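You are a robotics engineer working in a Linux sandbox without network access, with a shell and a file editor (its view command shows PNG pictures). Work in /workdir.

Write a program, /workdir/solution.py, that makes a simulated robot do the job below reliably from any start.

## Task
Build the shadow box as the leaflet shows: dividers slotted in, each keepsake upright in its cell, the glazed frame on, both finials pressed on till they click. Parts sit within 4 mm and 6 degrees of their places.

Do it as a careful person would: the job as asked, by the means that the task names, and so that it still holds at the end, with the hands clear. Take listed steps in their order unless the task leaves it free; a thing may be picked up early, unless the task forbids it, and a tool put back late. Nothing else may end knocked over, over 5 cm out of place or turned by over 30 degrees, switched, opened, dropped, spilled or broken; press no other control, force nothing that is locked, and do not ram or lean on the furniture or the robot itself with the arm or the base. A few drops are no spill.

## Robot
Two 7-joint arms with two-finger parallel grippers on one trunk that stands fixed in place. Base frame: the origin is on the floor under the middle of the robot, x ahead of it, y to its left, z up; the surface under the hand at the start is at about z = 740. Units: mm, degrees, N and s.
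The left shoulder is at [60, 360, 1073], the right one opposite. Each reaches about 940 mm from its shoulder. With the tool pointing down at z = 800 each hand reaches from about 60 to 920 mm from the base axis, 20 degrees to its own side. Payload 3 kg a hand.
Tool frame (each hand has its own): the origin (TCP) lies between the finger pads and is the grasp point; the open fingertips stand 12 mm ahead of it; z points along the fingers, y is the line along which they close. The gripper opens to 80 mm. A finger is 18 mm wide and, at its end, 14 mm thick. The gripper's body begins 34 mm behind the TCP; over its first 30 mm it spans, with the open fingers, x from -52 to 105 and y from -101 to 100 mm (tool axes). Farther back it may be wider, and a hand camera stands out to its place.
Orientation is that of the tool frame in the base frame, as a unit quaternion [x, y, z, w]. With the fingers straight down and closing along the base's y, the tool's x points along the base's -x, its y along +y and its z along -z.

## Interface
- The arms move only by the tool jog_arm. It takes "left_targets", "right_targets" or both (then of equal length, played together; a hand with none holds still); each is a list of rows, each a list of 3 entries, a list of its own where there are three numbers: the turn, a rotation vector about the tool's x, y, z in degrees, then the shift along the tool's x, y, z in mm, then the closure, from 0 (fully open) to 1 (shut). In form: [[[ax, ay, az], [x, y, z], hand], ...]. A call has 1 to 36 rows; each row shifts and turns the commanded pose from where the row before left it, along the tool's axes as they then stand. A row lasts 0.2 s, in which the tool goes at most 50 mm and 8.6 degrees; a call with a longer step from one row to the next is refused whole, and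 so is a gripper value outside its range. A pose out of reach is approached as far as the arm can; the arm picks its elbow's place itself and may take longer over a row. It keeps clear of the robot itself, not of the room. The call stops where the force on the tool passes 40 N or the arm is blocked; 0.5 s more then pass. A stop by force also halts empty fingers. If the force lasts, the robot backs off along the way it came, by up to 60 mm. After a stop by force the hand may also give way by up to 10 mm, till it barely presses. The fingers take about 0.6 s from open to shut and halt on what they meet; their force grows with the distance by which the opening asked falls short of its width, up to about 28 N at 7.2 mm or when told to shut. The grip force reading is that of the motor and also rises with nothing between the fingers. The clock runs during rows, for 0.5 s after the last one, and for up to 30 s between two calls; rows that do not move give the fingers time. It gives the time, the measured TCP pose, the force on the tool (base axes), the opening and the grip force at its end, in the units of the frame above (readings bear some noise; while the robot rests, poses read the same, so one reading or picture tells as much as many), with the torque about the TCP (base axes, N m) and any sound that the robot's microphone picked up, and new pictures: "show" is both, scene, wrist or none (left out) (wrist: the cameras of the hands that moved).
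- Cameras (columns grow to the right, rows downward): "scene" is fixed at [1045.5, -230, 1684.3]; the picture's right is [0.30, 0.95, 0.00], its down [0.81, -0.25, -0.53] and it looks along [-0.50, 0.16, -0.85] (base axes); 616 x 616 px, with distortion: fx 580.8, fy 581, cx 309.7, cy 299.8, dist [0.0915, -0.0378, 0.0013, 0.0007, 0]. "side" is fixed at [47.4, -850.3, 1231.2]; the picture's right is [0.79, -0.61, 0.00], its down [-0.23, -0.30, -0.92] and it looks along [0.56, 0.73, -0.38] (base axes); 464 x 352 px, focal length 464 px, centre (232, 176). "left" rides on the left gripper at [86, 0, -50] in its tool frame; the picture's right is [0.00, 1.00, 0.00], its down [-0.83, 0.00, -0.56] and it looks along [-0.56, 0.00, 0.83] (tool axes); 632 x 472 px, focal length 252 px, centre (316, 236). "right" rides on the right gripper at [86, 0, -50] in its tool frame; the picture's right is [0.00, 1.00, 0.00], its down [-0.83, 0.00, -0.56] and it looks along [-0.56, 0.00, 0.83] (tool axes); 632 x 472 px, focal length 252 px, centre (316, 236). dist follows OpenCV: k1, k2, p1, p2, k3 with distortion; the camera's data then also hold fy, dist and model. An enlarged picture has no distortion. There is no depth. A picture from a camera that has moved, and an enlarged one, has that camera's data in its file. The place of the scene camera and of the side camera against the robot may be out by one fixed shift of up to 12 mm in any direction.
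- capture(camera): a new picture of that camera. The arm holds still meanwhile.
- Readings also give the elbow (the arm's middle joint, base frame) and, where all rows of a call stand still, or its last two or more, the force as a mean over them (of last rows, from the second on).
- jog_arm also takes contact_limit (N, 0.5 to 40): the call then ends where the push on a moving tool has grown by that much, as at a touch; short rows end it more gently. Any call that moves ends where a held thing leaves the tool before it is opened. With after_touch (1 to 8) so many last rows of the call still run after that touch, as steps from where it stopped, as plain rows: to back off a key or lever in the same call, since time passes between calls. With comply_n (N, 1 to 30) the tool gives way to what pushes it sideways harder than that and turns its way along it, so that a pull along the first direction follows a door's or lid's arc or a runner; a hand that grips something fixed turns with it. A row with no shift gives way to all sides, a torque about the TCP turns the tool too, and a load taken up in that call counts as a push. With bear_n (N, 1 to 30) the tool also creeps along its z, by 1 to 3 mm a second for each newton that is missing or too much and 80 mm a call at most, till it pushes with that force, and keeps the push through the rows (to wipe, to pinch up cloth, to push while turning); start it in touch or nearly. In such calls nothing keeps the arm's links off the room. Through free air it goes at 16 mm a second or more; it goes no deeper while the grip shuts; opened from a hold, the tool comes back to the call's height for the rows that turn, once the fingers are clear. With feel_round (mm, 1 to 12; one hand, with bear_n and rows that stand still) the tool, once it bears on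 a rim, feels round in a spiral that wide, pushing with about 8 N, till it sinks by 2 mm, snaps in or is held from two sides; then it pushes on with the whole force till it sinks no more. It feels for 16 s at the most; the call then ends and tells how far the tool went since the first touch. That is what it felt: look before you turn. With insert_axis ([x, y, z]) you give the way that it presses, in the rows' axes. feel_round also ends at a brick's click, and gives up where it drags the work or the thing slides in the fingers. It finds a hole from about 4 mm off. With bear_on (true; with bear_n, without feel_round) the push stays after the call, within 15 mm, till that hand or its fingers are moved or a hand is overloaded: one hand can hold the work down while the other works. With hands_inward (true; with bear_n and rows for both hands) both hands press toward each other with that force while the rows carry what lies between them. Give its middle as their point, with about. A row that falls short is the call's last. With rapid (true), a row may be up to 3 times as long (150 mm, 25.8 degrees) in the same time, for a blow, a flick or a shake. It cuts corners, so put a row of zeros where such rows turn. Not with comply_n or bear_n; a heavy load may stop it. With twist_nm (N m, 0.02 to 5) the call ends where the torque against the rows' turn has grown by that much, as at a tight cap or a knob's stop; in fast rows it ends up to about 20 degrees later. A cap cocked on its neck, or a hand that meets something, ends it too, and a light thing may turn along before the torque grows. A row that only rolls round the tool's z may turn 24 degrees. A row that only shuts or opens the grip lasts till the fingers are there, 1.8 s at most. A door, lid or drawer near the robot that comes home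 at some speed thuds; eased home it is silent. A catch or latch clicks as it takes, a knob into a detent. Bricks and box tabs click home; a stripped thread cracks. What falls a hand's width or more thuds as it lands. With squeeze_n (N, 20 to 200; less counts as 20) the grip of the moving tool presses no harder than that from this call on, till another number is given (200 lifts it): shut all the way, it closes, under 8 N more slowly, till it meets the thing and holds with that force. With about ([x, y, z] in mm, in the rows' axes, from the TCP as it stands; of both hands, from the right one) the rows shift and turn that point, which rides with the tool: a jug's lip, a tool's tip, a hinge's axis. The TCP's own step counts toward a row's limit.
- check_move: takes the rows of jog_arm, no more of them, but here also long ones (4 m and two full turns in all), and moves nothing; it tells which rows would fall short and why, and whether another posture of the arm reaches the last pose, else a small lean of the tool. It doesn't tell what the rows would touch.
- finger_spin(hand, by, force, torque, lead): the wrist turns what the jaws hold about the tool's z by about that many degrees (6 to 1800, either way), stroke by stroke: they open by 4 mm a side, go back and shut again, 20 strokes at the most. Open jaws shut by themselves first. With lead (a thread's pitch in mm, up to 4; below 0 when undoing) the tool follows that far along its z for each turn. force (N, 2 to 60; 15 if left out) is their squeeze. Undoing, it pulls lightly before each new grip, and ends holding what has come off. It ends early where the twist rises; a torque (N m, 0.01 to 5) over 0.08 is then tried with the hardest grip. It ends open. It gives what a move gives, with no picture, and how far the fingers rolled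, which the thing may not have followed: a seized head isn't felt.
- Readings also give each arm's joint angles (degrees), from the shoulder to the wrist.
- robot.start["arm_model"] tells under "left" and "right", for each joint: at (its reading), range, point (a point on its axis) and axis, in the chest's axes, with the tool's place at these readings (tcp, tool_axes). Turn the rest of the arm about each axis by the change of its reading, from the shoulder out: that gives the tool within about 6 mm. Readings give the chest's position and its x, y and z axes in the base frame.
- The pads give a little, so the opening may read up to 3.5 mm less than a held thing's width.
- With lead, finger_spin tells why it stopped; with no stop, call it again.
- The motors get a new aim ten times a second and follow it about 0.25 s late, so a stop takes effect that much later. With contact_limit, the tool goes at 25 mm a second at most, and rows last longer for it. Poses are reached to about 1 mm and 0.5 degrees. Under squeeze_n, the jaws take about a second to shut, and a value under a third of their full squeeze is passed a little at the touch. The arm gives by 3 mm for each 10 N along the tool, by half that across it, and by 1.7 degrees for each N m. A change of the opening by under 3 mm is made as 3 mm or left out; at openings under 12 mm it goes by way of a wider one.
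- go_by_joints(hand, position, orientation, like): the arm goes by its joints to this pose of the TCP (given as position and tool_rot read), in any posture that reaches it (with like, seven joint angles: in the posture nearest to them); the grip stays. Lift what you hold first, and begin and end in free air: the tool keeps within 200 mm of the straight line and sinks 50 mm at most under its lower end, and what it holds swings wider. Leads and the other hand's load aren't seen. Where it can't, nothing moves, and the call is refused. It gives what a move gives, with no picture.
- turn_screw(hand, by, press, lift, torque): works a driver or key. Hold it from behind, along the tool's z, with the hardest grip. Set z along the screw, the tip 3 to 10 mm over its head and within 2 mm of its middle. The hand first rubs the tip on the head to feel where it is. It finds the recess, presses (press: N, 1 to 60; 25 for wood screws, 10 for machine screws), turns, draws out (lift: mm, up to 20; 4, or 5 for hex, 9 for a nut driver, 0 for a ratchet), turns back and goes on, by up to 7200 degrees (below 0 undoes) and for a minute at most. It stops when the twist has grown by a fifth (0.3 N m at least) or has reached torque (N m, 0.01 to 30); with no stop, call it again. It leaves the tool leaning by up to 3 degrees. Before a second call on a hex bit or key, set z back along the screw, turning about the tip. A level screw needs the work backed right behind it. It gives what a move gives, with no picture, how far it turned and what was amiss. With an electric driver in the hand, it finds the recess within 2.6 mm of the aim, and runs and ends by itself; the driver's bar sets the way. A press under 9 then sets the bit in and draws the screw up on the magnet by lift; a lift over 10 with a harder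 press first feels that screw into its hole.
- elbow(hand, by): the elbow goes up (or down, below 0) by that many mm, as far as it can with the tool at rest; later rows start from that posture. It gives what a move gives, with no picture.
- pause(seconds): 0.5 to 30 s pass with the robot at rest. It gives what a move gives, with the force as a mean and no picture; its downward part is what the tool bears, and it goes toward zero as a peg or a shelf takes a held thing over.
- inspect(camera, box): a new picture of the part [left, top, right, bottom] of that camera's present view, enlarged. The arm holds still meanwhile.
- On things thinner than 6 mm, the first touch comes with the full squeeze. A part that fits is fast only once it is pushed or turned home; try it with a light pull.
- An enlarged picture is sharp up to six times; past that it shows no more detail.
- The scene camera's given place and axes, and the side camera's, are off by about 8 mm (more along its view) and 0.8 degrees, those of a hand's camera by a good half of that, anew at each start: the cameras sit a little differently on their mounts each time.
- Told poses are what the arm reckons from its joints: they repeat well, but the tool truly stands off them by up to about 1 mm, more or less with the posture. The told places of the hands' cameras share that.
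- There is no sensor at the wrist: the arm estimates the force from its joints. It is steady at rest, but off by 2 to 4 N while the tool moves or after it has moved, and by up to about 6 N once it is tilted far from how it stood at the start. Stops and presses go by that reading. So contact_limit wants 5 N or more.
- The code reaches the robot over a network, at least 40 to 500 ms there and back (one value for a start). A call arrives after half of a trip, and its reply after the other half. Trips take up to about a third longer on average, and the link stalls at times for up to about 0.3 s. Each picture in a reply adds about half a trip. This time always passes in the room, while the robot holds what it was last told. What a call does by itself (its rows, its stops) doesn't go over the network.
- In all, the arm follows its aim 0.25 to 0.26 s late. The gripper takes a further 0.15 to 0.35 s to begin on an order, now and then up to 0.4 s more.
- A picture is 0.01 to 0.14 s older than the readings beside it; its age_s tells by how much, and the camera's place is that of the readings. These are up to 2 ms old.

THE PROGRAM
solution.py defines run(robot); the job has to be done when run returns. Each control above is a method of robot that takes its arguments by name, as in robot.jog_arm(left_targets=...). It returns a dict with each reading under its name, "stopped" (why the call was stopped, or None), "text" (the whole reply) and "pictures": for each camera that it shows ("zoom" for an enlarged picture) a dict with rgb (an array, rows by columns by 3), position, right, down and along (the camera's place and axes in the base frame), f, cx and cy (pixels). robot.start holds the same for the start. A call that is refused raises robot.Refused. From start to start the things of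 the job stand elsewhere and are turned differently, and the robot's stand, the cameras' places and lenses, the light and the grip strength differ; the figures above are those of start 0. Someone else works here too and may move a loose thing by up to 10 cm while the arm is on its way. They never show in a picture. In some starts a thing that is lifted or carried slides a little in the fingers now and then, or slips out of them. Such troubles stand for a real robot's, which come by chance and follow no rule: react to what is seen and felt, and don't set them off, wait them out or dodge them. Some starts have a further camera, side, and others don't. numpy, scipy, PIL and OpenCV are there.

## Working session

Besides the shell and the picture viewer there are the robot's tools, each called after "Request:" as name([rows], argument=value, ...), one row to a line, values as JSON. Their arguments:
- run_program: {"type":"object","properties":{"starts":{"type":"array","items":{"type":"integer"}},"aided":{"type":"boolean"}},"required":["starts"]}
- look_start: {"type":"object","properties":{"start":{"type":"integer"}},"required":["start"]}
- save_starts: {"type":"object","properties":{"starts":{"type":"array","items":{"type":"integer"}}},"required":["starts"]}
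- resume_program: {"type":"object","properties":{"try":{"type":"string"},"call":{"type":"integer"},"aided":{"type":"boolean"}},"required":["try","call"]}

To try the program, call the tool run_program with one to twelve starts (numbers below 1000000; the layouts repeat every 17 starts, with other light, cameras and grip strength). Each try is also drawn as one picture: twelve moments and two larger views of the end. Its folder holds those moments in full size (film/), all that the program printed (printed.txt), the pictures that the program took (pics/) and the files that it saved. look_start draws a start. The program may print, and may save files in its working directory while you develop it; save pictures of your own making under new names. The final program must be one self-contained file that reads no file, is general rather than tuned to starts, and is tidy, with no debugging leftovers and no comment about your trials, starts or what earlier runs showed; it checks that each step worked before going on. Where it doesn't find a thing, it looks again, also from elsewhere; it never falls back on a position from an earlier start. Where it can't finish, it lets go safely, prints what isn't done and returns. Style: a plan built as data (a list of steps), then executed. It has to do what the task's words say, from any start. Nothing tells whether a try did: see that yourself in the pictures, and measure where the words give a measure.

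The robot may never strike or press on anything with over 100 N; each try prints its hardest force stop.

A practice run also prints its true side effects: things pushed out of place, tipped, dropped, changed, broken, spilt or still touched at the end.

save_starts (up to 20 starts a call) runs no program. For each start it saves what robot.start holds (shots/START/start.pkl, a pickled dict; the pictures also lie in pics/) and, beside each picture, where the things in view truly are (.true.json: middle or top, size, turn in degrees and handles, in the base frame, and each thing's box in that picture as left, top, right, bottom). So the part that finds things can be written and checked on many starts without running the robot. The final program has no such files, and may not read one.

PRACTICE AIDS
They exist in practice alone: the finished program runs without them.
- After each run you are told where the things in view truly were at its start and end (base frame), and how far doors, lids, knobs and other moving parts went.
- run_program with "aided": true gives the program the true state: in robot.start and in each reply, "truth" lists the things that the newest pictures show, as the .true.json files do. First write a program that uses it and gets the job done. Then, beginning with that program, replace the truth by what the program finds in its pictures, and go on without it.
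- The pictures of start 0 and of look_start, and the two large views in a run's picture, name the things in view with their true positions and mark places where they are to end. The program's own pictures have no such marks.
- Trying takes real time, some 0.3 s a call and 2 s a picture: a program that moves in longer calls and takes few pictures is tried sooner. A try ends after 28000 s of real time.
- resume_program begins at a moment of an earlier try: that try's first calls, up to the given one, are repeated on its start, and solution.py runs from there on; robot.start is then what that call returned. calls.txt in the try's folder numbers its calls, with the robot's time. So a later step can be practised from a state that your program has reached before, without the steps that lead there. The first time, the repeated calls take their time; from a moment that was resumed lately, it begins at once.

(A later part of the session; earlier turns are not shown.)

```bash
cd /workdir && cat src/p0* src/p1* src/p2*
```

```text
"""Build the shadow box: dividers, keepsakes, glazed frame, finials.

The hand cameras are calibrated on the empty case, every part is found by laying a model of
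its shape and colour on the pictures, and each step of PLAN is checked before the next begins.
Units: mm, degrees, N.
"""
import itertools
import math
from dataclasses import dataclass, field

import cv2
import numpy as np
from scipy.ndimage import gaussian_filter, uniform_filter1d
from scipy.optimize import minimize

# ---------------------------------------------------------------- geometry

X, Y, Z = np.eye(3)
SIDES = np.array([-1, 1])
CIRCLE = np.array([(math.cos(a), math.sin(a), 0) for a in np.radians(np.arange(0, 360, 15))])
SPHERE = np.vstack([np.roll(CIRCLE, k, axis=1) for k in range(3)])


def unit(vector):
    return np.asarray(vector, float) / max(np.linalg.norm(vector), 1e-9)


def turn(vector):
    """The rotation matrix of a rotation vector in degrees."""
    return cv2.Rodrigues(np.radians(np.asarray(vector, float)))[0]


def angle_between(a, b):
    return math.degrees(math.acos(np.clip(unit(a) @ unit(b), -1, 1)))


def heading(vector):
    return math.degrees(math.atan2(vector[1], vector[0]))


def swing(a, b):
    """The rotation vector that takes direction a to direction b by the shortest way."""
    axis = np.cross(a, b)
    return (unit(axis) if np.linalg.norm(axis) > 1e-9 else X) * angle_between(a, b)


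def wrapped(angle, middle=0.0, period=360.0):
    return (angle - middle + period / 2) % period - period / 2 + middle


def corners(xs, ys, zs):
    return np.array(list(itertools.product(xs, ys, zs)), float)


class Pose:
    """A rigid placement. Calling it maps points, `@` chains two of them."""

    def __init__(self, p=(0, 0, 0), R=np.eye(3)):
        self.p, self.R = np.array(p, float), R

    @classmethod
    def level(cls, x, y, z, yaw):
        return cls((x, y, z), turn(Z * yaw))

    def __call__(self, points):
        return np.asarray(points, float) @ self.R.T + self.p

    def __matmul__(self, other):
        return Pose(self(other.p), self.R @ other.R)

    @property
    def inverse(self):
        return Pose(-self.p @ self.R, self.R.T)

    @property
    def yaw(self):
        return heading(self.R[:, 0])

    @property
    def tilt(self):
        return angle_between(self.R[:, 2], Z)

    def shifted(self, shift):
        return Pose(self.p + shift, self.R)

    def at_height(self, z):
        return Pose((*self.p[:2], z), self.R)

    def nudged(self, change):
        """Shifted (first three numbers) and turned (last three) in its own axes."""
        return self @ Pose(change[:3], turn(change[3:]))


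def pointing_down(yaw=0.0, lean=0.0):
    """Tool axes with the fingers down; with lean they point ahead, away from the camera's side."""
    return turn(Z * yaw) @ turn(Y * -lean) @ np.diag([-1.0, 1.0, -1.0])


# ---------------------------------------------------------------- the things

TABLE_Z, MAT_Z, RACK_Z = 740.0, 748.0, 753.0
FINGERTIP = 12.0    # ahead of the TCP


@dataclass(frozen=True)
class Paint:
    """A colour: hue, chroma and log2 brightness against the surroundings, each with its spread."""

    hue: tuple
    chroma: tuple
    light: tuple

    def misfit(self, colours):
        along, across, light = np.moveaxis(colours @ turn(Z * self.hue[0]), -1, 0)
        return (((along - self.chroma[0]) / self.chroma[1]) ** 2 + (across / self.width) ** 2
                + ((light - self.light[0]) / self.light[1]) ** 2)

    @property
    def width(self):
        return 0.02 + max(self.chroma) * math.radians(self.hue[1])

    def match(self, colours):
        return ramp(self.misfit(colours), 12, 4)

    def density(self, colours):
        return (1 + self.misfit(colours) / 10) ** -6.5 / (15 * self.width * self.chroma[1] * self.light[1])


GREEN = Paint((134, 6), (0.43, 0.11), (-0.4, 0.5))
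BLUE = Paint((223, 5), (0.52, 0.12), (0.1, 0.5))
PURPLE = Paint((272, 4), (0.46, 0.1), (0.15, 0.45))
PINK = Paint((347, 7), (0.44, 0.11), (0.4, 0.5))
ORANGE = Paint((22, 2), (0.72, 0.07), (0.6, 0.45))
RED = Paint((2, 3), (0.63, 0.07), (-0.2, 0.6))
TAN = Paint((28, 2), (0.45, 0.07), (0.3, 0.5))
BROWN = Paint((25, 4), (0.35, 0.09), (-0.4, 0.4))
GOLD = Paint((38, 3), (0.70, 0.09), (0.0, 0.7))
EGG = Paint((198, 5), (0.21, 0.04), (0.7, 0.45))
WHITE = Paint((20, 10), (0.08, 0.04), (0.85, 0.25))
CREAM = Paint((27, 8), (0.14, 0.04), (0.3, 0.45))
SILVER = Paint((25, 15), (0.05, 0.08), (-0.4, 0.4))
BLACK = Paint((0, 15), (0.02, 0.05), (-1.7, 0.45))
TEAL = Paint((181, 5), (0.44, 0.09), (-0.1, 0.6))
YELLOW = Paint((39, 2), (0.72, 0.06), (0.1, 0.6))
GILT = Paint((38, 2), (0.61, 0.06), (0.2, 0.6))
GREY = Paint((30, 45), (-0.04, 0.09), (0.0, 0.7))
DARK = Paint((0, 45), (0.04, 0.1), (-1.8, 0.45))


@dataclass(frozen=True)
class Grip:
    """A way to hold a thing: the tool's pose in the thing's axes, and the opening that it reads."""

    pose: Pose
    width: float
    cost: float


@dataclass(eq=False)
class Round:
    """A kind of thing turned about its upright axis; its origin is the middle of its foot."""

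    name: str
    hold: tuple         # height of the fingertips, and the opening there, when held from above
    waist: tuple        # height and opening at the part by which it is held when it lies
    marks: list         # (paint, radius, height) of discs that tell it from afar
    layers: list        # (paint, outline as (radius, height) pairs) of convex layers, lowest first

    def __post_init__(self):
        self.rings = [np.vstack([CIRCLE * r + Z * z for r, z in outline]) for _, outline in self.layers]
        self.layer_heights = np.array([ring[:, 2].mean() for ring in self.rings])
        self.points, self.solids = np.vstack(self.rings), []
        self.height = self.points[:, 2].max()
        self.middle = Z * self.height / 2
        self.radius = np.linalg.norm(self.points - self.middle, axis=1).max()
        self.turns = [Pose.level(0, 0, 0, yaw) for yaw in range(0, 360, 18)]
        self.grips = [self.grip(self.hold[0] + 3 + abs(lean) / 12, self.hold[1], lean, 3, abs(lean) / 3)
                      for lean in (0, 8, -8, 16, -16, 24, -24)]
        self.turning_grips = [self.grip(*self.waist, side * lean, 6, 0)
                              for lean in range(30, 180, 8) for side in SIDES]

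    @staticmethod
    def grip(height, width, lean, depth, cost):
        R = pointing_down(0, lean)
        return Grip(Pose(Z * height - R[:, 2] * (FINGERTIP - depth), R), width, cost)

    def lying(self, middle, axis):
        """The pose that puts its middle there and its upright axis along `axis`."""
        R = turn(Z * heading(axis)) @ turn(Y * angle_between(axis, Z))
        return Pose(middle - R @ self.middle, R)


@dataclass(eq=False)
class Box:
    """A kind of rectangular thing; its origin is the middle of its underside, x its long way."""

    name: str
    paint: Paint
    tint: tuple             # weights of red, green and blue by which it stands out
    outside: tuple          # half length, half width and the two heights of the edges that show
    inside: tuple = None    # the same for its hollow
    studs: tuple = ()       # tops of what sticks out of it
    grips: tuple = ()

    def __post_init__(self):
        self.half, self.height = np.array(self.outside[:2]), self.outside[3]
        self.middle = Z * self.height / 2
        self.turns = [Pose(), Pose.level(0, 0, 0, 180)]
        (x, y), heights = self.half, (0, self.height)
        self.hull = corners(x * SIDES, y * SIDES, heights)
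        self.solids = [self.hull]
        if self.inside:
            self.solids = [corners(side * np.array(xs), side * np.array(ys), heights) for side in SIDES
                           for xs, ys in (((-x, x), (self.inside[1], y)), ((self.inside[0], x), (-y, y)))]
        rims = [np.linspace(a, b, math.ceil(np.linalg.norm(a - b) / 1.5) + 1)
                for solid in self.solids for a, b in solid[1::2][[[0, 1], [1, 3], [3, 2], [2, 0]]]]
        self.points = np.vstack([*rims, *(CIRCLE * 3 + stud for stud in self.studs), self.hull])


DIVIDER_GRIPS = sorted((Grip(Pose((x, 0, 25), pointing_down(yaw, lean)), 3.5, abs(x) / 6 + abs(lean) / 2)
                        for x in (0, 16, -16, 56, -56) for yaw in (0, 180) for lean in (0, 10, -10, 20, -20)),
                       key=lambda grip: grip.cost)
FRAME_GRIPS = [Grip(Pose((x, y, 16.8), pointing_down(yaw + flip)), 15.6, cost)
               for x, y, yaw, cost in ((0, 91, 0, 0), (103, 0, 90, 12)) for flip in (0, 180)]
RING = np.array([0, 105.5, 4])

MAT = Box('mat', GREY, (-1, 0, 1), (420, 170, 8, 8))
RACK = Box('rack', BROWN, (1, 0, -1), (65, 70, 0, 16))
CASE = Box('case', DARK, (-0.33, -0.33, -0.33), (108.6, 96.65, 0.5, 34), (96.7, 84.8, 6.7, 33.8),
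           studs=((-103, 0, 53), (103, 0, 53), RING))
FRAME = Box('glazed frame', GILT, (0.5, 0.5, -1), (111, 99, 12, 12), (95, 83, 12, 12), grips=FRAME_GRIPS)
LONG_DIVIDER = Box('long divider', TEAL, (-1, 0.5, 0.5), (100, 2, 0, 27), grips=DIVIDER_GRIPS)
SHORT_DIVIDER = Box('short divider', YELLOW, (0.3, 0.7, -1), (88, 2, 0, 27), grips=DIVIDER_GRIPS)

BOTTLE = Round('ink bottle', (17.5, 13.5), (7, 26), [(GREEN, 12, 12)],
               [(GREEN, [(13.3, 0), (13.5, 13.5), (7, 17)]), (GREEN, [(7.3, 17), (7, 25)])])
WATCH = Round('watch face', (5, 34.8), (5, 34.8), [(WHITE, 16, 11)],
              [(SILVER, [(17.8, 0), (18, 9), (17, 11)]), (WHITE, [(16.3, 11)])])
REEL = Round('cotton reel', (18, 26.8), (12.5, 26.8), [(RED, 13, 4), (TAN, 13, 25)],
             [(TAN, [(14, 0), (14, 3)]), (RED, [(12.7, 3), (12.7, 22)]), (TAN, [(14, 22), (14, 25)])])
THIMBLE = Round('thimble', (10, 17.8), (9, 19), [(BLUE, 10, 10)], [(BLUE, [(10.5, 0), (9, 16), (5, 22)])])
ROSE = Round('rose', (9, 32.2), (9, 32.2), [(PINK, 15, 12)], [(PINK, [(13, 1), (17, 10), (16, 14), (10, 17.5)])])
TOADSTOOL = Round('toadstool', (11, 31.2), (14, 31.2), [(ORANGE, 15, 17)],
                  [(CREAM, [(13, 0), (11.5, 3)]), (CREAM, [(7, 3), (7, 11)]),
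                   (ORANGE, [(7, 11), (15.5, 12), (16.5, 16), (13, 22.5), (6, 26)])])
NEST = Round('nest', (15, 14.6), (8, 36.6), [(EGG, 7, 19), (BROWN, 18, 10)],
             [(BROWN, [(15, 0), (19, 5), (18.5, 12.5)]), (EGG, [(8, 14), (8, 20), (4, 24)])])
KNOB = Round('china knob', (11, 28.5), (13.5, 28.5), [(PURPLE, 14, 15)],
             [(GOLD, [(11, 0), (11, 2), (6, 3)]), (GOLD, [(6, 3), (6, 9)]),
              (PURPLE, [(6, 9), (15, 10), (15, 17.5), (8, 22), (4, 23)])])
COG = Round('cog', (6, 14.8), (2, 35.6), [(GOLD, 16, 5)],
            [(GOLD, [(17.5, 0), (17.5, 4)]), (GOLD, [(7.5, 4), (7.5, 12)]), (GOLD, [(4, 12)])])
FINIAL = Round('finial', (3.5, 14), (5, 14), [(BLACK, 7.5, 7)],
               [(BLACK, [(7.5, 0), (7.5, 8), (6, 13), (2, 17)])])


# ---------------------------------------------------------------- the plan


@dataclass(frozen=True)
class Step:
    """One step of the leaflet. The place is in the case's axes: x from peg to peg, y to the ring."""

    action: str
    kind: object
    x: float
    y: float
    z: float
    yaw: float = 0

    @property
    def place(self):
        return Pose.level(self.x, self.y, self.z, self.yaw)

    def __str__(self):
        return f'{self.kind.name} at ({self.x}, {self.y}) in the case'


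PLAN = [
    Step('slot_in', LONG_DIVIDER, 0, 29, 6),
    Step('slot_in', LONG_DIVIDER, 0, -29, 6),
    Step('slot_in', SHORT_DIVIDER, 33, 0, 6, 90),
    Step('slot_in', SHORT_DIVIDER, -33, 0, 6, 90),
    Step('stand_in', BOTTLE, 66, 58, 6),
    Step('stand_in', WATCH, 0, 58, 6),
    Step('stand_in', REEL, -66, 58, 6),
    Step('stand_in', THIMBLE, 66, 0, 6),
    Step('stand_in', ROSE, 0, 0, 6),
    Step('stand_in', TOADSTOOL, -66, 0, 6),
    Step('stand_in', NEST, 66, -58, 6),
    Step('stand_in', KNOB, 0, -58, 6),
    Step('stand_in', COG, -66, -58, 6),
    Step('lay_on', FRAME, 0, 0, 34),
    Step('press_on', FINIAL, 103, 0, 46.5),
    Step('press_on', FINIAL, -103, 0, 46.5),
]
```

```bash
cd /workdir && cat src/p3* src/p4* src/p5*
```

```text
# ---------------------------------------------------------------- pictures


def ramp(values, zero, one):
    return np.clip((values - zero) / (one - zero), 0, 1)


def fill_hull(image, pixels, value):
    hull = cv2.convexHull(np.clip(pixels * 16, -1e6, 1e6).round().astype(np.int32))
    cv2.fillConvexPoly(image, hull, value, shift=4)


class View:
    """A picture of a hand's camera, together with where that hand stood."""

    def __init__(self, picture, arm):
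        self.arm, self.tool, self.opening, self.load = arm, arm.measured, arm.opening, arm.load()
        u, _, v = np.linalg.svd(np.stack([picture[k] for k in ('right', 'down', 'along')], 1))
        self.told = Pose(picture['position'], u @ v)
        self.f = picture['f']
        self.centre = np.array([picture['cx'], picture['cy']]) - 0.5
        self.raw = cv2.GaussianBlur(picture['rgb'].astype(np.float32), (0, 0), 0.7)
        self.size = np.array(self.raw.shape[1::-1])

    @property
    def camera(self):
        return self.told @ self.arm.mount

    @property
    def rgb(self):
        return self.raw * self.arm.white_balance

    def project(self, points, camera=None):
        seen = (camera or self.camera).inverse(points)
        return seen[..., :2] / np.maximum(seen[..., 2:], 1.0) * self.f + self.centre

    def sample(self, image, pixels):
        """The image's values at these pixels; NaN outside it."""
        rows = pixels.reshape(len(pixels), -1, 2).astype(np.float32)
        values = cv2.remap(image.astype(np.float32), rows, None, cv2.INTER_LINEAR, borderValue=(np.nan,) * 4)
        return values.reshape(pixels.shape[:-1] + image.shape[2:])

    def clear_of(self, hulls=()):
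        """1 where neither the gripper nor one of these convex bodies is in the way, else NaN."""
        clear = np.ones(self.raw.shape[:2], np.float32)
        inner = self.opening / 2 - 1
        fingers = [[*corners((-10, 10), (side * inner, side * (inner + 17)), (-6, 13)),
                    *corners((-13, 13), (side * (inner + 8), side * (inner + 52)), (-36,))]
                   for side in (-1, 1)]
        palm = corners((-52, 24), (-101, 101), (-34, -40))
        for hull in [*map(self.tool, fingers), self.tool(palm), *self.load, *hulls]:
            if self.camera.inverse(hull)[:, 2].max() > 1:
                fill_hull(clear, self.project(hull), np.nan)
        return clear

    def colours(self, distance):
        """Each pixel's chroma (two numbers) and log2 brightness against the 40 mm or so round it."""
        rgb = self.rgb
        top = rgb.max(2)
        shrink = min(1.0, distance / self.f / 4)
        small = cv2.resize(np.minimum(top, 255), None, fx=shrink, fy=shrink, interpolation=cv2.INTER_AREA)
        around = cv2.resize(cv2.medianBlur(small.astype(np.uint8), 21).astype(np.float32), tuple(self.size))
        hue = np.radians(cv2.cvtColor(rgb, cv2.COLOR_RGB2HSV)[..., 0])
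        chroma = (top - rgb.min(2)) / (top + 8)
        return np.dstack([chroma * np.cos(hue), chroma * np.sin(hue), np.log2((top + 4) / (around + 4))])


# ---------------------------------------------------------------- straight-edged things


def box_edges(kind, eye):
    """The edges that bound a box and its hollow as seen from `eye`: (start, end, outward)."""
    edges = []
    for shape, sense in ((kind.outside, 1), (kind.inside, -1)):
        if not shape:
            continue
        half, low, high = np.array([*shape[:2], 0]), shape[2], shape[3]
        facing = {(axis, side): eye[axis] * side > half[axis] for axis in (0, 1) for side in SIDES}
        for (axis, side), faces_eye in facing.items():
            out, along = np.eye(3)[axis] * side, np.eye(3)[1 - axis] * half * 0.87
            middle = out * half + Z * (low if faces_eye == (sense > 0) else high)
            edges.append((middle - along, middle + along, out * sense))
        for x, y in itertools.product(SIDES, SIDES):
            if sense > 0 and high - low > 20 and facing[0, x] != facing[1, y]:
                corner = half * (x, y, 0)
                edges.append((corner + Z * (low + 3), corner + Z * (high - 3), np.array([x, y, 0])))
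    return edges


class EdgePoints:
    """Points of a model's edges, each with the pixel where a view shows that edge."""

    def __init__(self, view, kind, pose, reach):
        edges = box_edges(kind, pose.inverse(view.camera.p))
        start, end, outward = (np.array(part)[:, None] for part in zip(*edges))
        points = start + (end - start) * np.linspace(0, 1, 30)[:, None]
        pixels = view.project(pose(points))
        along = view.project(pose(points + (end - start) * 1e-3)) - pixels
        normals = along[..., ::-1] * (-1, 1) / (np.linalg.norm(along, axis=2, keepdims=True) + 1e-9)
        normals *= np.sign(((view.project(pose(points + outward)) - pixels) * normals).sum(2))[..., None]
        scale = view.f / np.linalg.norm(pose(points) - view.camera.p, axis=2)
        steps = np.linspace(-1, 1, 41) * np.maximum(reach * scale, 2.5)[..., None]
        rays = pixels[:, :, None] + normals[:, :, None] * steps[..., None]
        width = np.maximum(steps[..., 1:2, None] - steps[..., :1, None], 0.75) * normals[:, :, None]
        image = view.rgb * view.clear_of()[..., None]
        before, after = view.sample(image, rays - width), view.sample(image, rays + width)
        change = np.nan_to_num(before - after)
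        fall = change @ kind.tint if reach > 2 else np.linalg.norm(change, axis=3) / 1.7
        light = np.nan_to_num(before + after).mean(3) / 2
        contrast = fall / (light + 25)
        votes = uniform_filter1d(np.minimum(contrast, 0.6), 9 if reach > 2 else 3, axis=1)
        best = np.clip(votes.argmax(2), 1, 39)[..., None]
        near = np.abs(np.arange(41) - best) * (steps[..., 1:2] - steps[..., :1]) <= 1.6
        weights = (np.maximum(fall, 0) * light) ** 2 * near + 1e-9
        offsets = (weights * steps).sum(2) / weights.sum(2)
        self.visible = np.isfinite(view.sample(image, pixels)[..., 0])
        found = self.visible & (np.take_along_axis(contrast, best, 2)[..., 0] > 0.025)
        self.view, self.points, self.normals = view, points[found], normals[found]
        self.pixels = (pixels + normals * offsets[..., None])[found]
        self.scale = scale[found]

    def errors(self, pose, camera=None):
        """By how many mm each point misses its edge."""
        gap = self.view.project(pose(self.points), camera) - self.pixels
        return (gap * self.normals).sum(1) / self.scale


def least_squares(errors, start, leeway, tolerance):
    """Robust Gauss-Newton; `leeway` is how far each number is expected to lie from zero."""
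    x, leeway = np.array(start, float), np.array(leeway, float)
    for _ in range(5):
        r = errors(x)
        J = np.stack([(errors(x + step) - r) / 1e-3 for step in np.eye(len(x)) * 1e-3], 1)
        weighted = J.T / (1 + (r / tolerance) ** 2) ** 2 / 8
        x -= np.linalg.solve(weighted @ J + np.diag(leeway ** -2), weighted @ r + x / leeway ** 2)
    return x


def narrowing(reach):
    return [r for r in (14, 9, 5, 3) if r <= reach] + [1.8, 1.2, 1.2]


def agreement(found, errors):
    """The share of the visible edge points that lie where the model has them."""
    return (np.abs(errors) < 0.6).sum() / max(sum(f.visible.sum() for f in found), 30)


def fit_edges(kind, pose, views, reach, leeway=(20, 20, 0.01, 0.01, 0.01, 10)):
    """The pose near this one that lays the kind's edges on those in the views, and how well."""
    change = np.zeros(6)
    for span in narrowing(reach):
        found = [EdgePoints(view, kind, pose.nudged(change), span) for view in views]

        def errors(x):
            return np.concatenate([f.errors(pose.nudged(x)) for f in found])

        change = least_squares(errors, change, leeway, span / 2.5)
    return pose.nudged(change), agreement(found, errors(change))


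def calibrate(arm, case, views):
    """From views of the empty case: its pose, how well that fits, and the camera's seat on the hand."""
    case, x = case.at_height(MAT_Z), np.zeros(12)
    leeway = [4, 4, 8, 0.5, 0.5, 0.5, 30, 30, 0.5, 0.01, 0.01, 10]
    for span in [14, *narrowing(14)]:
        arm.mount = Pose().nudged(x[:6])
        found = [EdgePoints(view, CASE, case.nudged(x[6:]), span) for view in views]

        def errors(y):
            return np.concatenate([f.errors(case.nudged(y[6:]), f.view.told.nudged(y[:6])) for f in found])

        x = least_squares(errors, x, leeway, span / 2.5)
    return case.nudged(x[6:]), agreement(found, errors(x)), Pose().nudged(x[:6])


# ---------------------------------------------------------------- round things


class Patch:
    """The part of a view round a thing, with each pixel's odds for each of its paints."""

    SIZE = 140
    LOW, BIN, BINS = np.array([-1, -1, -3]), np.array([0.025, 0.025, 0.12]), (80, 80, 42)

    def __init__(self, view, kind, pose, reach, hulls):
        middle = pose(kind.middle)
        distance = np.linalg.norm(middle - view.camera.p)
        outline = view.project(middle + (kind.radius + reach + 6) * SPHERE)
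        self.origin, self.zoom = outline.min(0), self.SIZE / np.ptp(outline, axis=0)
        pixels = np.dstack(np.meshgrid(*[np.arange(self.SIZE)] * 2)) / self.zoom + self.origin
        colours = view.sample(view.colours(distance) * view.clear_of(hulls)[..., None], pixels)
        self.seen, self.colours = np.isfinite(colours[..., 0]), np.nan_to_num(colours)
        bins = np.clip((self.colours - self.LOW) / self.BIN, 0, np.array(self.BINS) - 1).astype(int)
        self.bins = np.ravel_multi_index(np.moveaxis(bins, 2, 0), self.BINS)
        steps = [np.linalg.norm(np.diff(colours * (3, 3, 1), axis=axis), axis=2) for axis in (0, 1)]
        steps = [np.nan_to_num(step) for step in steps]
        self.edges = [60 * np.clip(step - gaussian_filter(step, 3), 0, 0.1) for step in steps]
        self.view, self.camera, self.kind = view, view.camera, kind
        self.per_mm = self.SIZE / (2 * (kind.radius + reach + 6))
        self.learn(pose, reach)

    def labels(self, pose):
        """For each pixel, the number of the layer of the thing that it would show, else 0."""
        image = np.zeros((self.SIZE, self.SIZE), np.uint8)
        eye_height = (self.camera.p - pose.p) @ pose.R[:, 2]
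        for number in np.argsort(-np.abs(self.kind.layer_heights - eye_height)):
            pixels = self.view.project(pose(self.kind.rings[number]), self.camera)
            fill_hull(image, (pixels - self.origin) * self.zoom, int(number) + 1)
        return image

    def density(self, where):
        counts = np.bincount(self.bins[where & self.seen], minlength=math.prod(self.BINS))
        smooth = gaussian_filter(counts.reshape(self.BINS).astype(np.float32), 1.0, truncate=3)
        return smooth.ravel()[self.bins] / (counts.sum() + 30) / self.BIN.prod()

    def learn(self, pose, doubt):
        """Learn the colours round the thing and, once its pose is in little doubt, on it."""
        labels = self.labels(pose)
        away = cv2.distanceTransform((labels == 0).astype(np.uint8), cv2.DIST_L2, 3) / self.per_mm
        ground = self.density((away > doubt) & (away < doubt + 8)) + 0.3
        odds = [np.zeros(labels.shape)]
        for number, (paint, _) in enumerate(self.kind.layers, 1):
            density = paint.density(self.colours)
            if doubt < 2:
                core = cv2.erode((labels == number).astype(np.uint8), np.ones((5, 5))) > 0
                density = 0.3 * density + 0.7 * self.density(core)
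            odds.append(np.clip(np.log((density + 0.3) / ground), -3, 3) * self.seen)
        self.odds = np.stack(odds).astype(np.float32)

    def evidence(self, pose):
        """The summed log odds, by area in mm^2, for the thing being at this pose."""
        labels = self.labels(pose)
        outline = sum(edge[np.diff(labels, axis=axis) != 0].sum() for axis, edge in enumerate(self.edges))
        return (np.take_along_axis(self.odds, labels[None], 0).sum() + outline) / self.per_mm ** 2

    def likeness(self, pose):
        """The mean log odds where the thing would show; 0 if too little of it is in view."""
        labels = self.labels(pose)
        shown = max(((labels > 0) & self.seen).sum(), 0.5 * (self.kind.radius * self.per_mm) ** 2)
        return np.take_along_axis(self.odds, labels[None], 0).sum() / shown


def climb(patches, pose, steps):
    """The best pose nearby; `steps` are first steps along x, y, z and about two axes, 0 for none."""
    steps, kind = np.array(steps, float), patches[0].kind
    free = np.diag(steps)[steps > 0]

    def moved(x):
        change = x @ free
        R = pose.R @ turn([*change[3:], 0])
        return Pose(pose(kind.middle) + change[:3] - R @ kind.middle, R)

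    def cost(x):
        return -sum(patch.evidence(moved(x)) for patch in patches)

    simplex = np.vstack([np.zeros(len(free)), np.eye(len(free))])
    best = minimize(cost, simplex[0], method='Nelder-Mead',
                    options={'initial_simplex': simplex, 'xatol': 0.04, 'fatol': np.inf, 'maxfev': 260})
    return moved(best.x)


def fit_round(patches, pose, reach):
    """The pose of a round thing near this one, whichever way up it lies; upright in case of doubt."""
    kind = patches[0].kind

    def merit(guess):
        evidence = sum(patch.evidence(guess) for patch in patches)
        return evidence - 0.08 * abs(evidence) * (guess.tilt > 60)

    pose = climb(patches, pose, (reach / 2, reach / 2, 2, 0, 0))
    overturned = [-Z, *(turn(axis * tilt) @ Z for axis in CIRCLE[::3] for tilt in (70, 115))]
    for doubt in (1.5, 0.75):
        middle = pose(kind.middle)
        guesses = sorted((kind.lying(middle, axis) for axis in overturned), key=merit)[-3:]
        guesses += [pose, kind.lying(middle, Z)]
        pose = max((climb(patches, guess, (1.5, 1.5, 1.5, 15, 15)) for guess in guesses), key=merit)
        for patch in patches:
            patch.learn(pose, doubt)
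    return climb(patches, pose, (0.6, 0.6, 0.6, 4, 4))


# ---------------------------------------------------------------- searching the table


class Map:
    """Views laid onto a horizontal grid, to look for shapes by their true size and colour."""

    def __init__(self, views, low, high, step, hulls=()):
        self.step, self.views = step, views
        axes = [np.arange(a, b, step) for a, b in zip(low[:2], high[:2])]
        self.xy = np.stack(np.meshgrid(*axes, indexing='ij'), -1)
        self.colours = [view.colours(130) * view.clear_of(hulls)[..., None] for view in views]

    def layers(self, paint, *heights):
        """For each view, how well each cell shows the paint at all these heights; NaN if unseen."""
        layers = []
        for view, colours in zip(self.views, self.colours):
            match, layer = paint.match(colours), 1.0
            for z in heights:
                points = np.dstack([self.xy, np.full(self.xy.shape[:2], z)])
                steep = np.linalg.norm(points - view.camera.p, axis=2) < 1.9 * (view.camera.p[2] - z)
                layer = layer * np.where(steep, view.sample(match, view.project(points)), np.nan)
            layers.append(layer)
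        return np.array(layers, np.float32)

    def stencil(self, radius, yaw=0.0):
        """The coordinates, in axes turned by yaw, of the cells round a point."""
        span = np.arange(-math.ceil(radius / self.step), math.ceil(radius / self.step) + 1) * self.step
        return np.stack(np.meshgrid(span, span, indexing='ij'), -1) @ turn(Z * yaw)[:2, :2]

    @staticmethod
    def means(layers, *shapes):
        """For each shape, the layers' mean under it at each cell."""
        count = np.isfinite(layers).sum(0)
        both = np.dstack([np.nansum(layers, 0) / np.maximum(count, 1), count > 0]).astype(np.float32)
        for shape in shapes:
            sums = cv2.filter2D(both, -1, shape / np.float32(shape.sum()), borderType=cv2.BORDER_CONSTANT)
            yield sums[..., 0] / np.maximum(sums[..., 1], 0.8)

    def peaks(self, score, count):
        for _ in range(count):
            cell = np.unravel_index(score.argmax(), score.shape)
            yield cell
            score = np.where(np.linalg.norm(self.xy - self.xy[cell], axis=2) < 25, -1, score)

    def seek_round(self, kind):
        """The likeliest places of a round thing, as (score, pose)."""
        scores = []
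        for paint, radius, height in kind.marks:
            distance = np.linalg.norm(self.stencil(radius + 16), axis=2)
            on, beside = self.means(self.layers(paint, MAT_Z - 2 + height), distance <= radius,
                                    (distance > radius + 7) & (distance < radius + 16))
            scores.append(on - beside)
        score = (scores[0] + np.mean(scores, 0)) / 2
        return [(score[cell], Pose((*self.xy[cell], MAT_Z - 2))) for cell in self.peaks(score, 5)]

    def seek_box(self, kind, base, yaws=range(0, 180, 3)):
        """The likeliest places of a box, as (score, pose); a box looks the same turned half round."""
        heights = (10, 24) if kind.grips is DIVIDER_GRIPS else (kind.height,)
        layers = self.layers(kind.paint, *(base + height for height in heights))
        band = kind.half[0] - kind.inside[0] if kind.inside else np.inf
        scores = []
        for yaw in yaws:
            along, across = np.moveaxis(kind.half - np.abs(self.stencil(np.hypot(*kind.half) + 20, yaw)), 2, 0)
            depth = np.minimum(along, across)
            flanks = [(np.abs(along + 10) < 5) & (across >= 0), (np.abs(across + 10) < 5) & (along >= 0),
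                      np.abs(depth - band - 22) < 8]
            on, *beside = self.means(layers, (depth >= 0) & (depth <= band), *(f for f in flanks if f.any()))
            scores.append(on - np.max(beside, 0))
        score, best = np.max(scores, 0), np.argmax(scores, 0)
        return [(score[cell], Pose.level(*self.xy[cell], base, yaws[best[cell]])) for cell in self.peaks(score, 3)]
```

```bash
cd /workdir && cat src/p6* src/p7*
```

```text
# ---------------------------------------------------------------- the arms

SHOULDER = np.array([60.0, 360.0, 0.0])     # the left one, from the chest
CAMERA = np.array([86.0, 0.0, -50.0])       # in tool axes
LENS = Pose(CAMERA, turn(Y * -34) @ turn(Z * 90))
FOCAL, PICTURE = 252, np.array([632, 472])


class Setback(Exception):
    """A step went wrong in a way that another attempt may mend."""


class Arm:
    """One arm: where it is aimed, what it reads, what it holds and how its camera sits."""

    def __init__(self, robot, name):
        self.robot, self.name = robot, name
        self.side = 1 if name == 'left' else -1
        self.shoulder = robot.start['chest position'] + SHOULDER * (1, self.side, 1)
        self.mount, self.white_balance = Pose(), np.ones(3, np.float32)
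        self.held, self.in_hand = None, None
        self.read(robot.start)
        self.aim, self.width = self.measured, self.opening

    def read(self, reply):
        *axis, cosine = reply[f'{self.name}_tool_rot']
        angle = 2 * math.degrees(math.atan2(np.linalg.norm(axis), cosine))
        self.measured = Pose(reply[f'{self.name}_position'], turn(unit(axis) * angle))
        self.opening = reply[f'{self.name}_gripper_width']
        return reply

    def load(self):
        """The convex parts of what it holds, in the base frame."""
        if not self.held:
            return []
        return [(self.measured @ self.in_hand)(part) for part in self.held.kind.solids or [self.held.kind.points]]

    def attitude(self, pose):
        """The swing of the fingers from straight down, and the hand's yaw within its wrist's range."""
        tip = swing(-Z, pose.R[:, 2])
        yaw = Pose(R=turn(-tip) @ pose.R @ pointing_down()).yaw
        return np.array([*tip, wrapped(yaw, -80 * self.side)])

    def reaches(self, pose):
        """Whether the pose lies well within the arm's reach."""
        fingers = pose.R[:, 2]
        flange = pose.p - 207 * fingers - self.shoulder
        wrist = flange - 88 * unit(flange - fingers * (flange @ fingers))
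        return 235 < np.linalg.norm(wrist) < 708 and abs(self.attitude(pose)[3] + 80 * self.side) < 150

    def rows(self, way, pace=45.0, spin=8.0):
        """Rows that lead from the present aim through these poses."""
        rows, last = [], self.aim
        for goal in way:
            start, first, change = last, self.attitude(last), self.attitude(goal) - self.attitude(last)
            count = math.ceil(max(np.linalg.norm(goal.p - start.p) / pace, np.linalg.norm(change) / spin, 0.01))
            for share in np.arange(1, count + 1) / count:
                *tip, yaw = first + change * share
                pose = Pose(start.p + (goal.p - start.p) * share, turn(tip) @ pointing_down(yaw))
                step, last = last.inverse @ pose, pose
                rows.append([np.degrees(cv2.Rodrigues(step.R)[0].ravel()).tolist(), step.p.tolist(),
                             1 - float(self.width) / 80])
        return rows

    def can_follow(self, way):
        reply = self.robot.check_move(**{f'{self.name}_targets': self.rows(way, 400, 45)})
        return f'{self.name} hand would fall short' not in reply

    def move(self, *way, pace=45.0, spin=8.0, rest=0, **options):
        """Go through these poses and stay for `rest` rows; gives the reply. A stop ends the move."""
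        rows = self.rows([*way, *way[-1:] * rest], pace, spin)
        for first in range(0, len(rows), 36):
            reply = self.read(self.robot.jog_arm(**{f'{self.name}_targets': rows[first:first + 36]}, **options))
            if reply['stopped']:
                break
        self.aim = self.measured if reply['stopped'] or options.keys() & {'bear_n', 'comply_n'} else way[-1]
        return reply

    def grip(self, width):
        self.width = width
        self.move(self.aim, rest=2)

    def look(self, points=None):
        """A view from the hand's camera at rest, enlarged to these points if any are given."""
        for _ in range(3):
            picture = self.picture(points)
            if np.linalg.norm(picture['position'] - self.measured(CAMERA)) < 0.5:
                break
            self.read(self.robot.pause(seconds=0.5))
        return View(picture, self)

    def picture(self, points):
        if points is None:
            return self.robot.capture(camera=self.name)['pictures'][self.name]
        seen = (self.measured @ LENS @ self.mount).inverse(points)
        pixels = np.clip(seen[:, :2] / np.maximum(seen[:, 2:], 1) * FOCAL + PICTURE / 2, 0, PICTURE)
        size = PICTURE * np.clip((np.ptp(pixels, axis=0) / PICTURE).max(), 1 / 6, 1)
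        low = np.clip((pixels.min(0) + pixels.max(0) - size) / 2, 0, PICTURE - size)
        box = [int(edge) for edge in (*low, *(low + size))]
        return self.robot.inspect(camera=self.name, box=box)['pictures']['zoom']


# ---------------------------------------------------------------- what stands where


@dataclass(eq=False)
class Thing:
    kind: object
    pose: Pose = None       # None while its whereabouts are unknown
    place: Pose = None      # in the case's axes, once it is built in
    seen_by: Arm = None
    clicked: bool = False

    @property
    def middle(self):
        return self.pose(self.kind.middle)


BODY = np.array([((-26, -101, -110), (26, 101, -36)), ((-52, -45, -110), (0, 45, -43)),
                 ((0, -45, -110), (98, 45, -50)), ((-55, -55, -260), (55, 55, -110))], float)


def hand_outline(opening):
    """The corners of the fingertips, palm, camera and wrist, in tool axes."""
    tips = corners(9 * SIDES, np.outer(SIDES, (opening / 2, opening / 2 + 13.6)).ravel(), (FINGERTIP,))
    return np.vstack([tips, *(corners(*box.T) for box in BODY)])


def hand_distance(opening, points):
    """The least distance of the hand from these points in tool axes; below zero if one lies in it."""
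    x, y, z = np.abs(points[:, 0]), np.abs(points[:, 1]) - opening / 2, points[:, 2]
    thickness = 13.6 + 0.62 * np.clip(-3.5 - z, 0, 40)
    fingers = np.stack([x - 9, np.maximum(-y, y - thickness), z - FINGERTIP], 1)
    beyond = np.vstack([fingers[None], np.maximum(BODY[:, None, 0] - points, points - BODY[:, None, 1])])
    outside = np.sqrt((np.maximum(beyond, 0) ** 2).sum(2))
    return np.where(outside > 0, outside, beyond.max(2)).min(initial=50.0)


class Scene:
    """The mat and the things on and round it, as far as they have been seen."""

    def __init__(self):
        self.mat = None
        self.case, self.rack = Thing(CASE), Thing(RACK)
        self.parts = [Thing(step.kind) for step in PLAN]

    def known(self, but=None):
        return [t for t in (self.case, self.rack, *self.parts) if t.pose is not None and t is not but]

    def obstacles(self, but=None):
        return np.vstack([thing.pose(thing.kind.points) for thing in self.known(but)])

    def hiding(self, thing, eye):
        """The walls and bars that stand between the eye and the thing."""
        hulls = []
        for other in self.known(thing):
            middle, seen_from = other.pose.inverse([thing.middle, eye])
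            for solid in other.kind.solids:
                nearest = np.clip(middle, solid.min(0), solid.max(0))
                if (seen_from - nearest) @ (nearest - middle) > 0:
                    hulls.append(other.pose(solid))
        return hulls

    def move_case(self, pose):
        self.case.pose = pose
        for part in self.parts:
            if part.place:
                part.pose = pose @ part.place

    def ground(self, points):
        on_mat = (np.abs(self.mat.inverse(points)[..., :2]) < MAT.half + 1).all(-1)
        return np.where(on_mat, MAT_Z, TABLE_Z)

    def room(self, tool, opening, obstacles):
        """How far the hand stays from the obstacles, the table, the leaflet and the table's ends."""
        outline = tool(hand_outline(opening))
        left, near, up = self.mat.inverse(outline).T
        leaflet = np.where(np.abs(left) < 250, MAT.half[1] + 8 + 0.55 * up + near, np.inf)
        least = min((outline[:, 2] - self.ground(outline)).min(), leaflet.min(), 580 - np.abs(left).max())
        if least < 0:
            return least
        points = tool.inverse(obstacles)
        close = (np.abs(points) < (17, 70, 20)).all(1) | (points[:, 2] < -20)
        return min(least, hand_distance(opening, points[close]))

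    def free_spots(self, thing, near):
        """A few roomy spots on the mat, the nearer to a point the better."""
        grid = corners(range(-380, 381, 20), range(-90, 131, 20), (MAT.height,))
        spots = self.mat(grid)
        gaps = np.array([np.linalg.norm(self.obstacles(thing)[:, :2] - spot[:2], axis=1).min() for spot in spots])
        for other in self.known(thing):
            if other.kind.solids:
                gaps[(np.abs(other.pose.inverse(spots)[:, :2]) < other.kind.half).all(1)] = 0
        merit = np.where(gaps > 32, np.minimum(gaps, 70) - 0.2 * np.linalg.norm(spots - near, axis=1), -np.inf)
        chosen = []
        while len(chosen) < 4 and np.isfinite(merit.max()):
            chosen.append(spots[merit.argmax()])
            merit[np.linalg.norm(spots - chosen[-1], axis=1) < 60] = -np.inf
        return chosen


# ---------------------------------------------------------------- choosing grips


@dataclass
class Transfer:
    """A way to take a thing and set it down elsewhere."""

    cost: float
    arm: Arm
    grip: Grip
    opening: float      # on the way to the thing
    pick: Pose          # of the tool
    put: Pose           # of the tool
    drop: float         # how far the thing falls because the fingers can't follow it down


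class Planner:
    """Weighs the grips of one thing against the arms' reach and the room for the hand."""

    RELEASE = 4.0   # by how much the fingers open to let go

    def __init__(self, scene, thing):
        self.scene, self.thing, self.obstacles = scene, thing, scene.obstacles(thing)

    @staticmethod
    def strain(arm, tool):
        """The cost of an awkward pose; infinite if it is out of reach or deep in the other arm's half."""
        if tool.R[2, 2] > -0.5 or tool.p[1] * arm.side < -260 or not arm.reaches(tool):
            return np.inf
        *tip, yaw = arm.attitude(tool)
        return np.linalg.norm(tip) / 12 + abs(yaw) / 50 + max(0, -tool.p[1] * arm.side) / 50

    def picks(self, arm, grip):
        kind = self.thing.kind
        if hand_distance(grip.width + 4, grip.pose.inverse(kind.points)) < 0:
            return
        for symmetry in kind.turns:
            tool = self.thing.pose @ symmetry @ grip.pose
            strain = self.strain(arm, tool)
            for spare in (15, 10, 5) if strain < np.inf else ():
                room = self.scene.room(tool, grip.width + spare, self.obstacles)
                if room > 0.5:
                    yield strain + 2 * max(0, 4 - room) + (15 - spare), tool, grip.width + spare
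                    break

    def puts(self, arm, grip, goals, drops):
        for cost, goal in goals:
            tool = goal @ grip.pose
            strain = self.strain(arm, tool)
            for drop in drops if strain < np.inf else ():
                room = self.scene.room(tool.shifted(Z * drop), grip.width + self.RELEASE, self.obstacles)
                if room > -0.5 and all(self.scene.room(tool.shifted(Z * (drop + up)), grip.width, self.obstacles) > 1
                                       for up in (0, 8, 16)):
                    yield cost + strain + 2 * drop + 2 * max(0, 2 - room), tool.shifted(Z * drop), drop
                    break

    def best(self, arms, grips, goals, drops=(0,)):
        """The cheapest transfer to one of the goals, given as (cost, pose), that an arm can follow."""
        found = []
        for grip, arm in itertools.product(grips, arms):
            if len(found) > 20 and grip.cost > min(transfer.cost for transfer in found):
                break
            picks = sorted(self.picks(arm, grip), key=lambda pick: pick[0])[:3]
            puts = sorted(self.puts(arm, grip, goals, drops), key=lambda put: put[0])[:3] if picks else []
            for (first, pick, opening), (second, put, drop) in itertools.product(picks, puts):
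                roll = abs(arm.attitude(put)[3] - arm.attitude(pick)[3])
                cost = grip.cost + first + second + roll / 100 + 2 * (arm is not self.thing.seen_by)
                found.append(Transfer(cost, arm, grip, opening, pick, put, drop))
        found.sort(key=lambda transfer: transfer.cost)
        return found
```

```bash
cd /workdir && cat src/p8*
```

```text
# ---------------------------------------------------------------- moving about and looking


def stance(ahead, aside, up, lean, yaw=0):
    """Where the tool stands to look at something, relative to that."""
    return Pose.level(0, 0, 0, yaw) @ Pose((ahead, aside, up), pointing_down(0, lean))


OVERVIEW = [stance(70, 0, 200, -15)]
ROUND_STANCES = [stance(0, 75, 100, 0), stance(35, 0, 120, -15), stance(0, -75, 100, 0)]
DIVIDER_STANCES = [stance(15, 35, 140, -15), stance(125, -35, 140, -15)]
FRAME_STANCES = [stance(25, 45, 190, -15), stance(100, -45, 190, -15)]
CALIBRATION = [(-28, 0, 195, 0, -45), (25, 0, 190, -15, 0), (-70, 0, 175, 18, 0), (-8, 0, 182, 0, 60),
               (-15, 0, 200, 0, 125)]


class Surveyor:
    """Moves the hands over the table and keeps the scene up to date from what they see."""

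    def __init__(self, robot):
        self.arms = [Arm(robot, 'left'), Arm(robot, 'right')]
        self.scene, self.active = Scene(), None

    # ------------------------------------------------------------ travel

    def aloft(self, arm, pose):
        """The pose raised, if need be, till the hand and what it holds clear all that stands."""
        outline = [pose(hand_outline(arm.width))]
        if arm.held:
            outline.append((pose @ arm.in_hand)(arm.held.kind.points))
        highest = self.scene.obstacles(arm.held)[:, 2].max() if self.scene.known() else MAT_Z + 60
        return pose.shifted(Z * max(0, highest + 9 - np.vstack(outline)[:, 2].min()))

    def way(self, arm, goal, start=None):
        start = start or arm.aim
        return [self.aloft(arm, start), self.aloft(arm, goal), goal]

    def go(self, arm, *way, **options):
        """A move that is to meet nothing."""
        reply = arm.move(*way, **options)
        if reply['stopped']:
            raise Setback(reply['stopped'])

    def park(self, arm):
        rest = Pose((430, 400 * arm.side, 1000), pointing_down())
        if np.linalg.norm(arm.aim.p - rest.p) > 20:
            self.go(arm, *self.way(arm, rest))

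    def make_way_for(self, arm):
        self.active = arm
        for other in self.arms:
            if other is not arm:
                self.park(other)

    def travel(self, arm, goal, **options):
        self.make_way_for(arm)
        self.go(arm, *self.way(arm, goal), rest=3, **options)
        if np.linalg.norm(arm.measured.p - goal.p) > 6:
            arm.aim = arm.measured
            raise Setback(f'the {arm.name} hand fell short')

    # ------------------------------------------------------------ looking

    def vantages(self, arm, target, stances, yaw=0):
        """The stances round the target that the arm can take, tipped toward or from it as need be."""
        axis = unit(np.cross(Z, target - arm.shoulder))
        obstacles = self.scene.obstacles(arm.held) if self.scene.known() else np.zeros((0, 3))
        poses = []
        for one in stances:
            tipped = (Pose(target, turn(axis * tip) @ turn(Z * yaw)) @ one for tip in (0, -8, 8, -16, 16, -24, 24))
            poses += itertools.islice((pose for pose in tipped if arm.reaches(pose) and
                                       self.scene.room(pose, 80, obstacles) > 15), 1)
        return poses

    def views(self, arm, poses, points=None):
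        views = []
        for pose in poses:
            if not arm.held:
                arm.width = 80
            self.travel(arm, pose)
            views.append(arm.look(points))
        return views

    def views_of(self, target, stances, yaws=(0,), points=None, arms=None):
        """Views of the target from as many of the stances as one hand can take."""
        arms = arms or sorted(self.arms, key=lambda arm: -arm.side * target[1] - 220 * (arm is self.active))
        choices = [(arm, self.vantages(arm, target, stances, yaw)) for arm in arms for yaw in yaws]
        for arm, poses in sorted(choices, key=lambda choice: -len(choice[1])):
            self.make_way_for(arm)
            if poses and arm.can_follow([self.aloft(arm, arm.aim), *poses]):
                return self.views(arm, poses, points)
        return []

    def sweep(self, shift=0):
        """Views of the whole mat and its surroundings."""
        spots = [(side * (across + shift), along + shift) for side in SIDES
                 for across, along in ((380, 110), (380, -70), (120, -70), (120, 110))]
        return [view for spot in spots for view in self.views_of(self.scene.mat((*spot, 8)), OVERVIEW)]

    def chart(self, views, masked):
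        """A map of the mat and the table beside it, blind to the masked things."""
        extent = self.scene.mat(corners((-570, 570), (-180, 270), (0,)))
        hulls = []
        for thing in masked:
            points = thing.kind.hull if thing.kind.solids else thing.kind.points
            hulls.append(thing.pose(points + 4 * np.sign(points - thing.kind.middle)))
        return Map(views, extent.min(0), extent.max(0), 2, hulls)

    # ------------------------------------------------------------ first bearings

    def get_bearings(self):
        for shift in (0, 70, -50):
            try:
                views = self.find_mat(shift)
                self.find_case(views)
                self.scene.mat = fit_edges(MAT, self.scene.mat, views, 14)[0]
                self.find_parts(self.sweep() + views)
                return
            except Setback as setback:
                reason = setback
        raise reason

    def find_mat(self, shift):
        """Find the mat, and take its grey for each camera's white balance."""
        views = []
        for arm in self.arms:
            poses = [Pose((460 + shift, y * arm.side, 1020), pointing_down(0, -15)) for y in (340, 110)]
            views += self.views(arm, poses)
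        score, mat = Map(views, (200, -650), (950, 650), 5).seek_box(MAT, TABLE_Z, range(84, 97, 3))[0]
        if score < 0.3:
            raise Setback('the mat was not found')
        points = mat(corners(range(-400, 401, 8), range(-150, 151, 8), (MAT.height,)))
        for arm in self.arms:
            colours = np.vstack([view.sample(view.raw * view.clear_of()[..., None], view.project(points))
                                 for view in views if view.arm is arm])
            arm.white_balance = 1 / np.nanmedian(colours / (colours.mean(1, keepdims=True) + 1e-3), 0)
        self.scene.mat = mat
        return views

    def find_case(self, views):
        """Find the case, calibrate both cameras on it, and tell by its ring which way it faces."""
        case = self.chart(views, []).seek_box(CASE, MAT_Z)[0][1]
        close_views = []
        for arm in reversed(self.arms):
            stances = [stance(*numbers, -arm.side * yaw) for *numbers, yaw in CALIBRATION]
            own = self.views(arm, self.vantages(arm, case(CASE.middle), stances), case(CASE.hull * 1.25))
            guesses = [case @ Pose.level(0, 0, 0, yaw) for yaw in (0, 90)]
            case, quality, arm.mount = max((calibrate(arm, guess, own) for guess in guesses), key=lambda fit: fit[1])
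            if quality < 0.65 or len(own) < 4:
                arm.mount = Pose()
                raise Setback(f'the {arm.name} camera did not make out the case')
            close_views += own
        ends = [case @ symmetry for symmetry in CASE.turns]
        gold = []
        for end in ends:
            ring = end(RING + CIRCLE[:13] * 8.5)
            gold.append(max(np.nan_to_num(view.sample(GOLD.match(view.colours(250)), view.project(ring))).mean()
                            for view in close_views))
        if abs(gold[0] - gold[1]) < 0.15:
            raise Setback('the ring of the case was not found')
        self.scene.case.pose = ends[np.argmax(gold)].at_height(MAT_Z)

    def find_parts(self, views):
        scene = self.scene
        for kinds in ([FRAME], [LONG_DIVIDER, SHORT_DIVIDER]):
            chart = self.chart(views, scene.known())
            for part in scene.parts:
                if part.kind in kinds:
                    self.assign(part, chart)
        dividers = [part.pose for part in scene.known() if part.kind.grips is DIVIDER_GRIPS]
        if dividers:
            scene.rack.pose = Pose(np.mean([pose.p for pose in dividers], 0), dividers[0].R).at_height(MAT_Z)
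        chart = self.chart(views, scene.known())
        for part in scene.parts:
            if isinstance(part.kind, Round):
                self.assign(part, chart)

    def assign(self, thing, chart, avoid=()):
        """Put the thing at the likeliest place on the map that is not spoken for."""
        kind = thing.kind
        if isinstance(kind, Round):
            candidates = chart.seek_round(kind)
        else:
            candidates = chart.seek_box(kind, RACK_Z if kind.grips is DIVIDER_GRIPS else MAT_Z)
        taken = [other.middle for other in self.scene.known(thing) if other.kind in (kind, WATCH, REEL, NEST)]
        for score, pose in candidates:
            if score > 0.12 and all(np.linalg.norm((pose.p - spot)[:2]) > 16 for spot in (*taken, *avoid)):
                if thing is self.scene.case:
                    pose = Pose.level(*pose.p, wrapped(pose.yaw, thing.pose.yaw, 180))
                thing.pose = pose
                return True
        return False

    # ------------------------------------------------------------ one thing

    def examine(self, thing, arms=None):
        """Fix the thing's pose from close by; if it is not where it was, look ever farther round."""
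        empty = []
        for attempt in range(6):
            if thing.pose is not None:
                if self.look_closely(thing, 40 * (attempt % 3), arms):
                    return
                empty.append(thing.middle)
            if attempt < 2 and empty:
                views = self.views_of(empty[0], [stance(70, aside, 200, -15) for aside in (-70, 70)], arms=arms)
            else:
                views = [] if arms else self.sweep(20 * (attempt - 3))
            masked = [other for other in self.scene.known(thing)
                      if thing is not self.scene.case and (attempt % 2 == 0 or other is not self.scene.case)]
            if views:
                self.assign(thing, self.chart(views, masked), empty[1:])
        raise Setback(f'the {thing.kind.name} was not found')

    def look_closely(self, thing, yaw, arms):
        kind = thing.kind
        if isinstance(kind, Round):
            views = self.views_of(thing.middle, ROUND_STANCES, (yaw, -yaw), thing.middle + SPHERE * 38)
        else:
            slim = kind.grips is DIVIDER_GRIPS
            yaws = sorted((wrapped(thing.pose.yaw + flip) for flip in (0, 180)), key=abs) if slim else (yaw, -yaw)
            views = self.views_of(thing.middle, DIVIDER_STANCES if slim else FRAME_STANCES, yaws,
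                                  thing.pose(kind.hull + 20 * np.sign(kind.hull - kind.middle)), arms)
        if len(views) < 2:
            return False
        pose = self.fit_round(thing, views) if isinstance(kind, Round) else self.fit_box(thing, views)
        if pose is None:
            return False
        thing.pose, thing.seen_by = pose, views[0].arm
        if thing is self.scene.case:
            self.scene.move_case(pose)
        return True

    def patches(self, thing, views, reach):
        return [Patch(view, thing.kind, thing.pose, reach, self.scene.hiding(thing, view.camera.p))
                for view in views]

    def fit_round(self, thing, views):
        kind = thing.kind
        patches = self.patches(thing, views, 12)
        pose = fit_round(patches, thing.pose, 12)
        if np.median([patch.likeness(pose) for patch in patches]) < 1.2:
            return None
        middle = pose(kind.middle)
        ground = self.scene.ground(middle + CIRCLE * kind.radius)
        if pose.tilt < 9 or (kind is FINIAL and pose.tilt < 55 and np.ptp(ground) == 0):
            pose = climb(patches, kind.lying(middle, Z), (0.5, 0.5, 0.5, 0, 0))
        return kind.lying(pose(kind.middle), pose.R[:, 2])

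    @staticmethod
    def fit_box(thing, views):
        kind, pose = thing.kind, thing.pose
        if kind.grips:
            pose = fit_edges(kind, pose, views, 14, (20, 20, 5, 2 if kind is FRAME else 0.01, 4, 10))[0]
            if pose.tilt < 1.2:
                pose = Pose.level(*pose.p, pose.yaw)
        pose, quality = fit_edges(kind, pose, views, 5 if kind.grips else 14)
        return pose if quality > 0.4 else None
```

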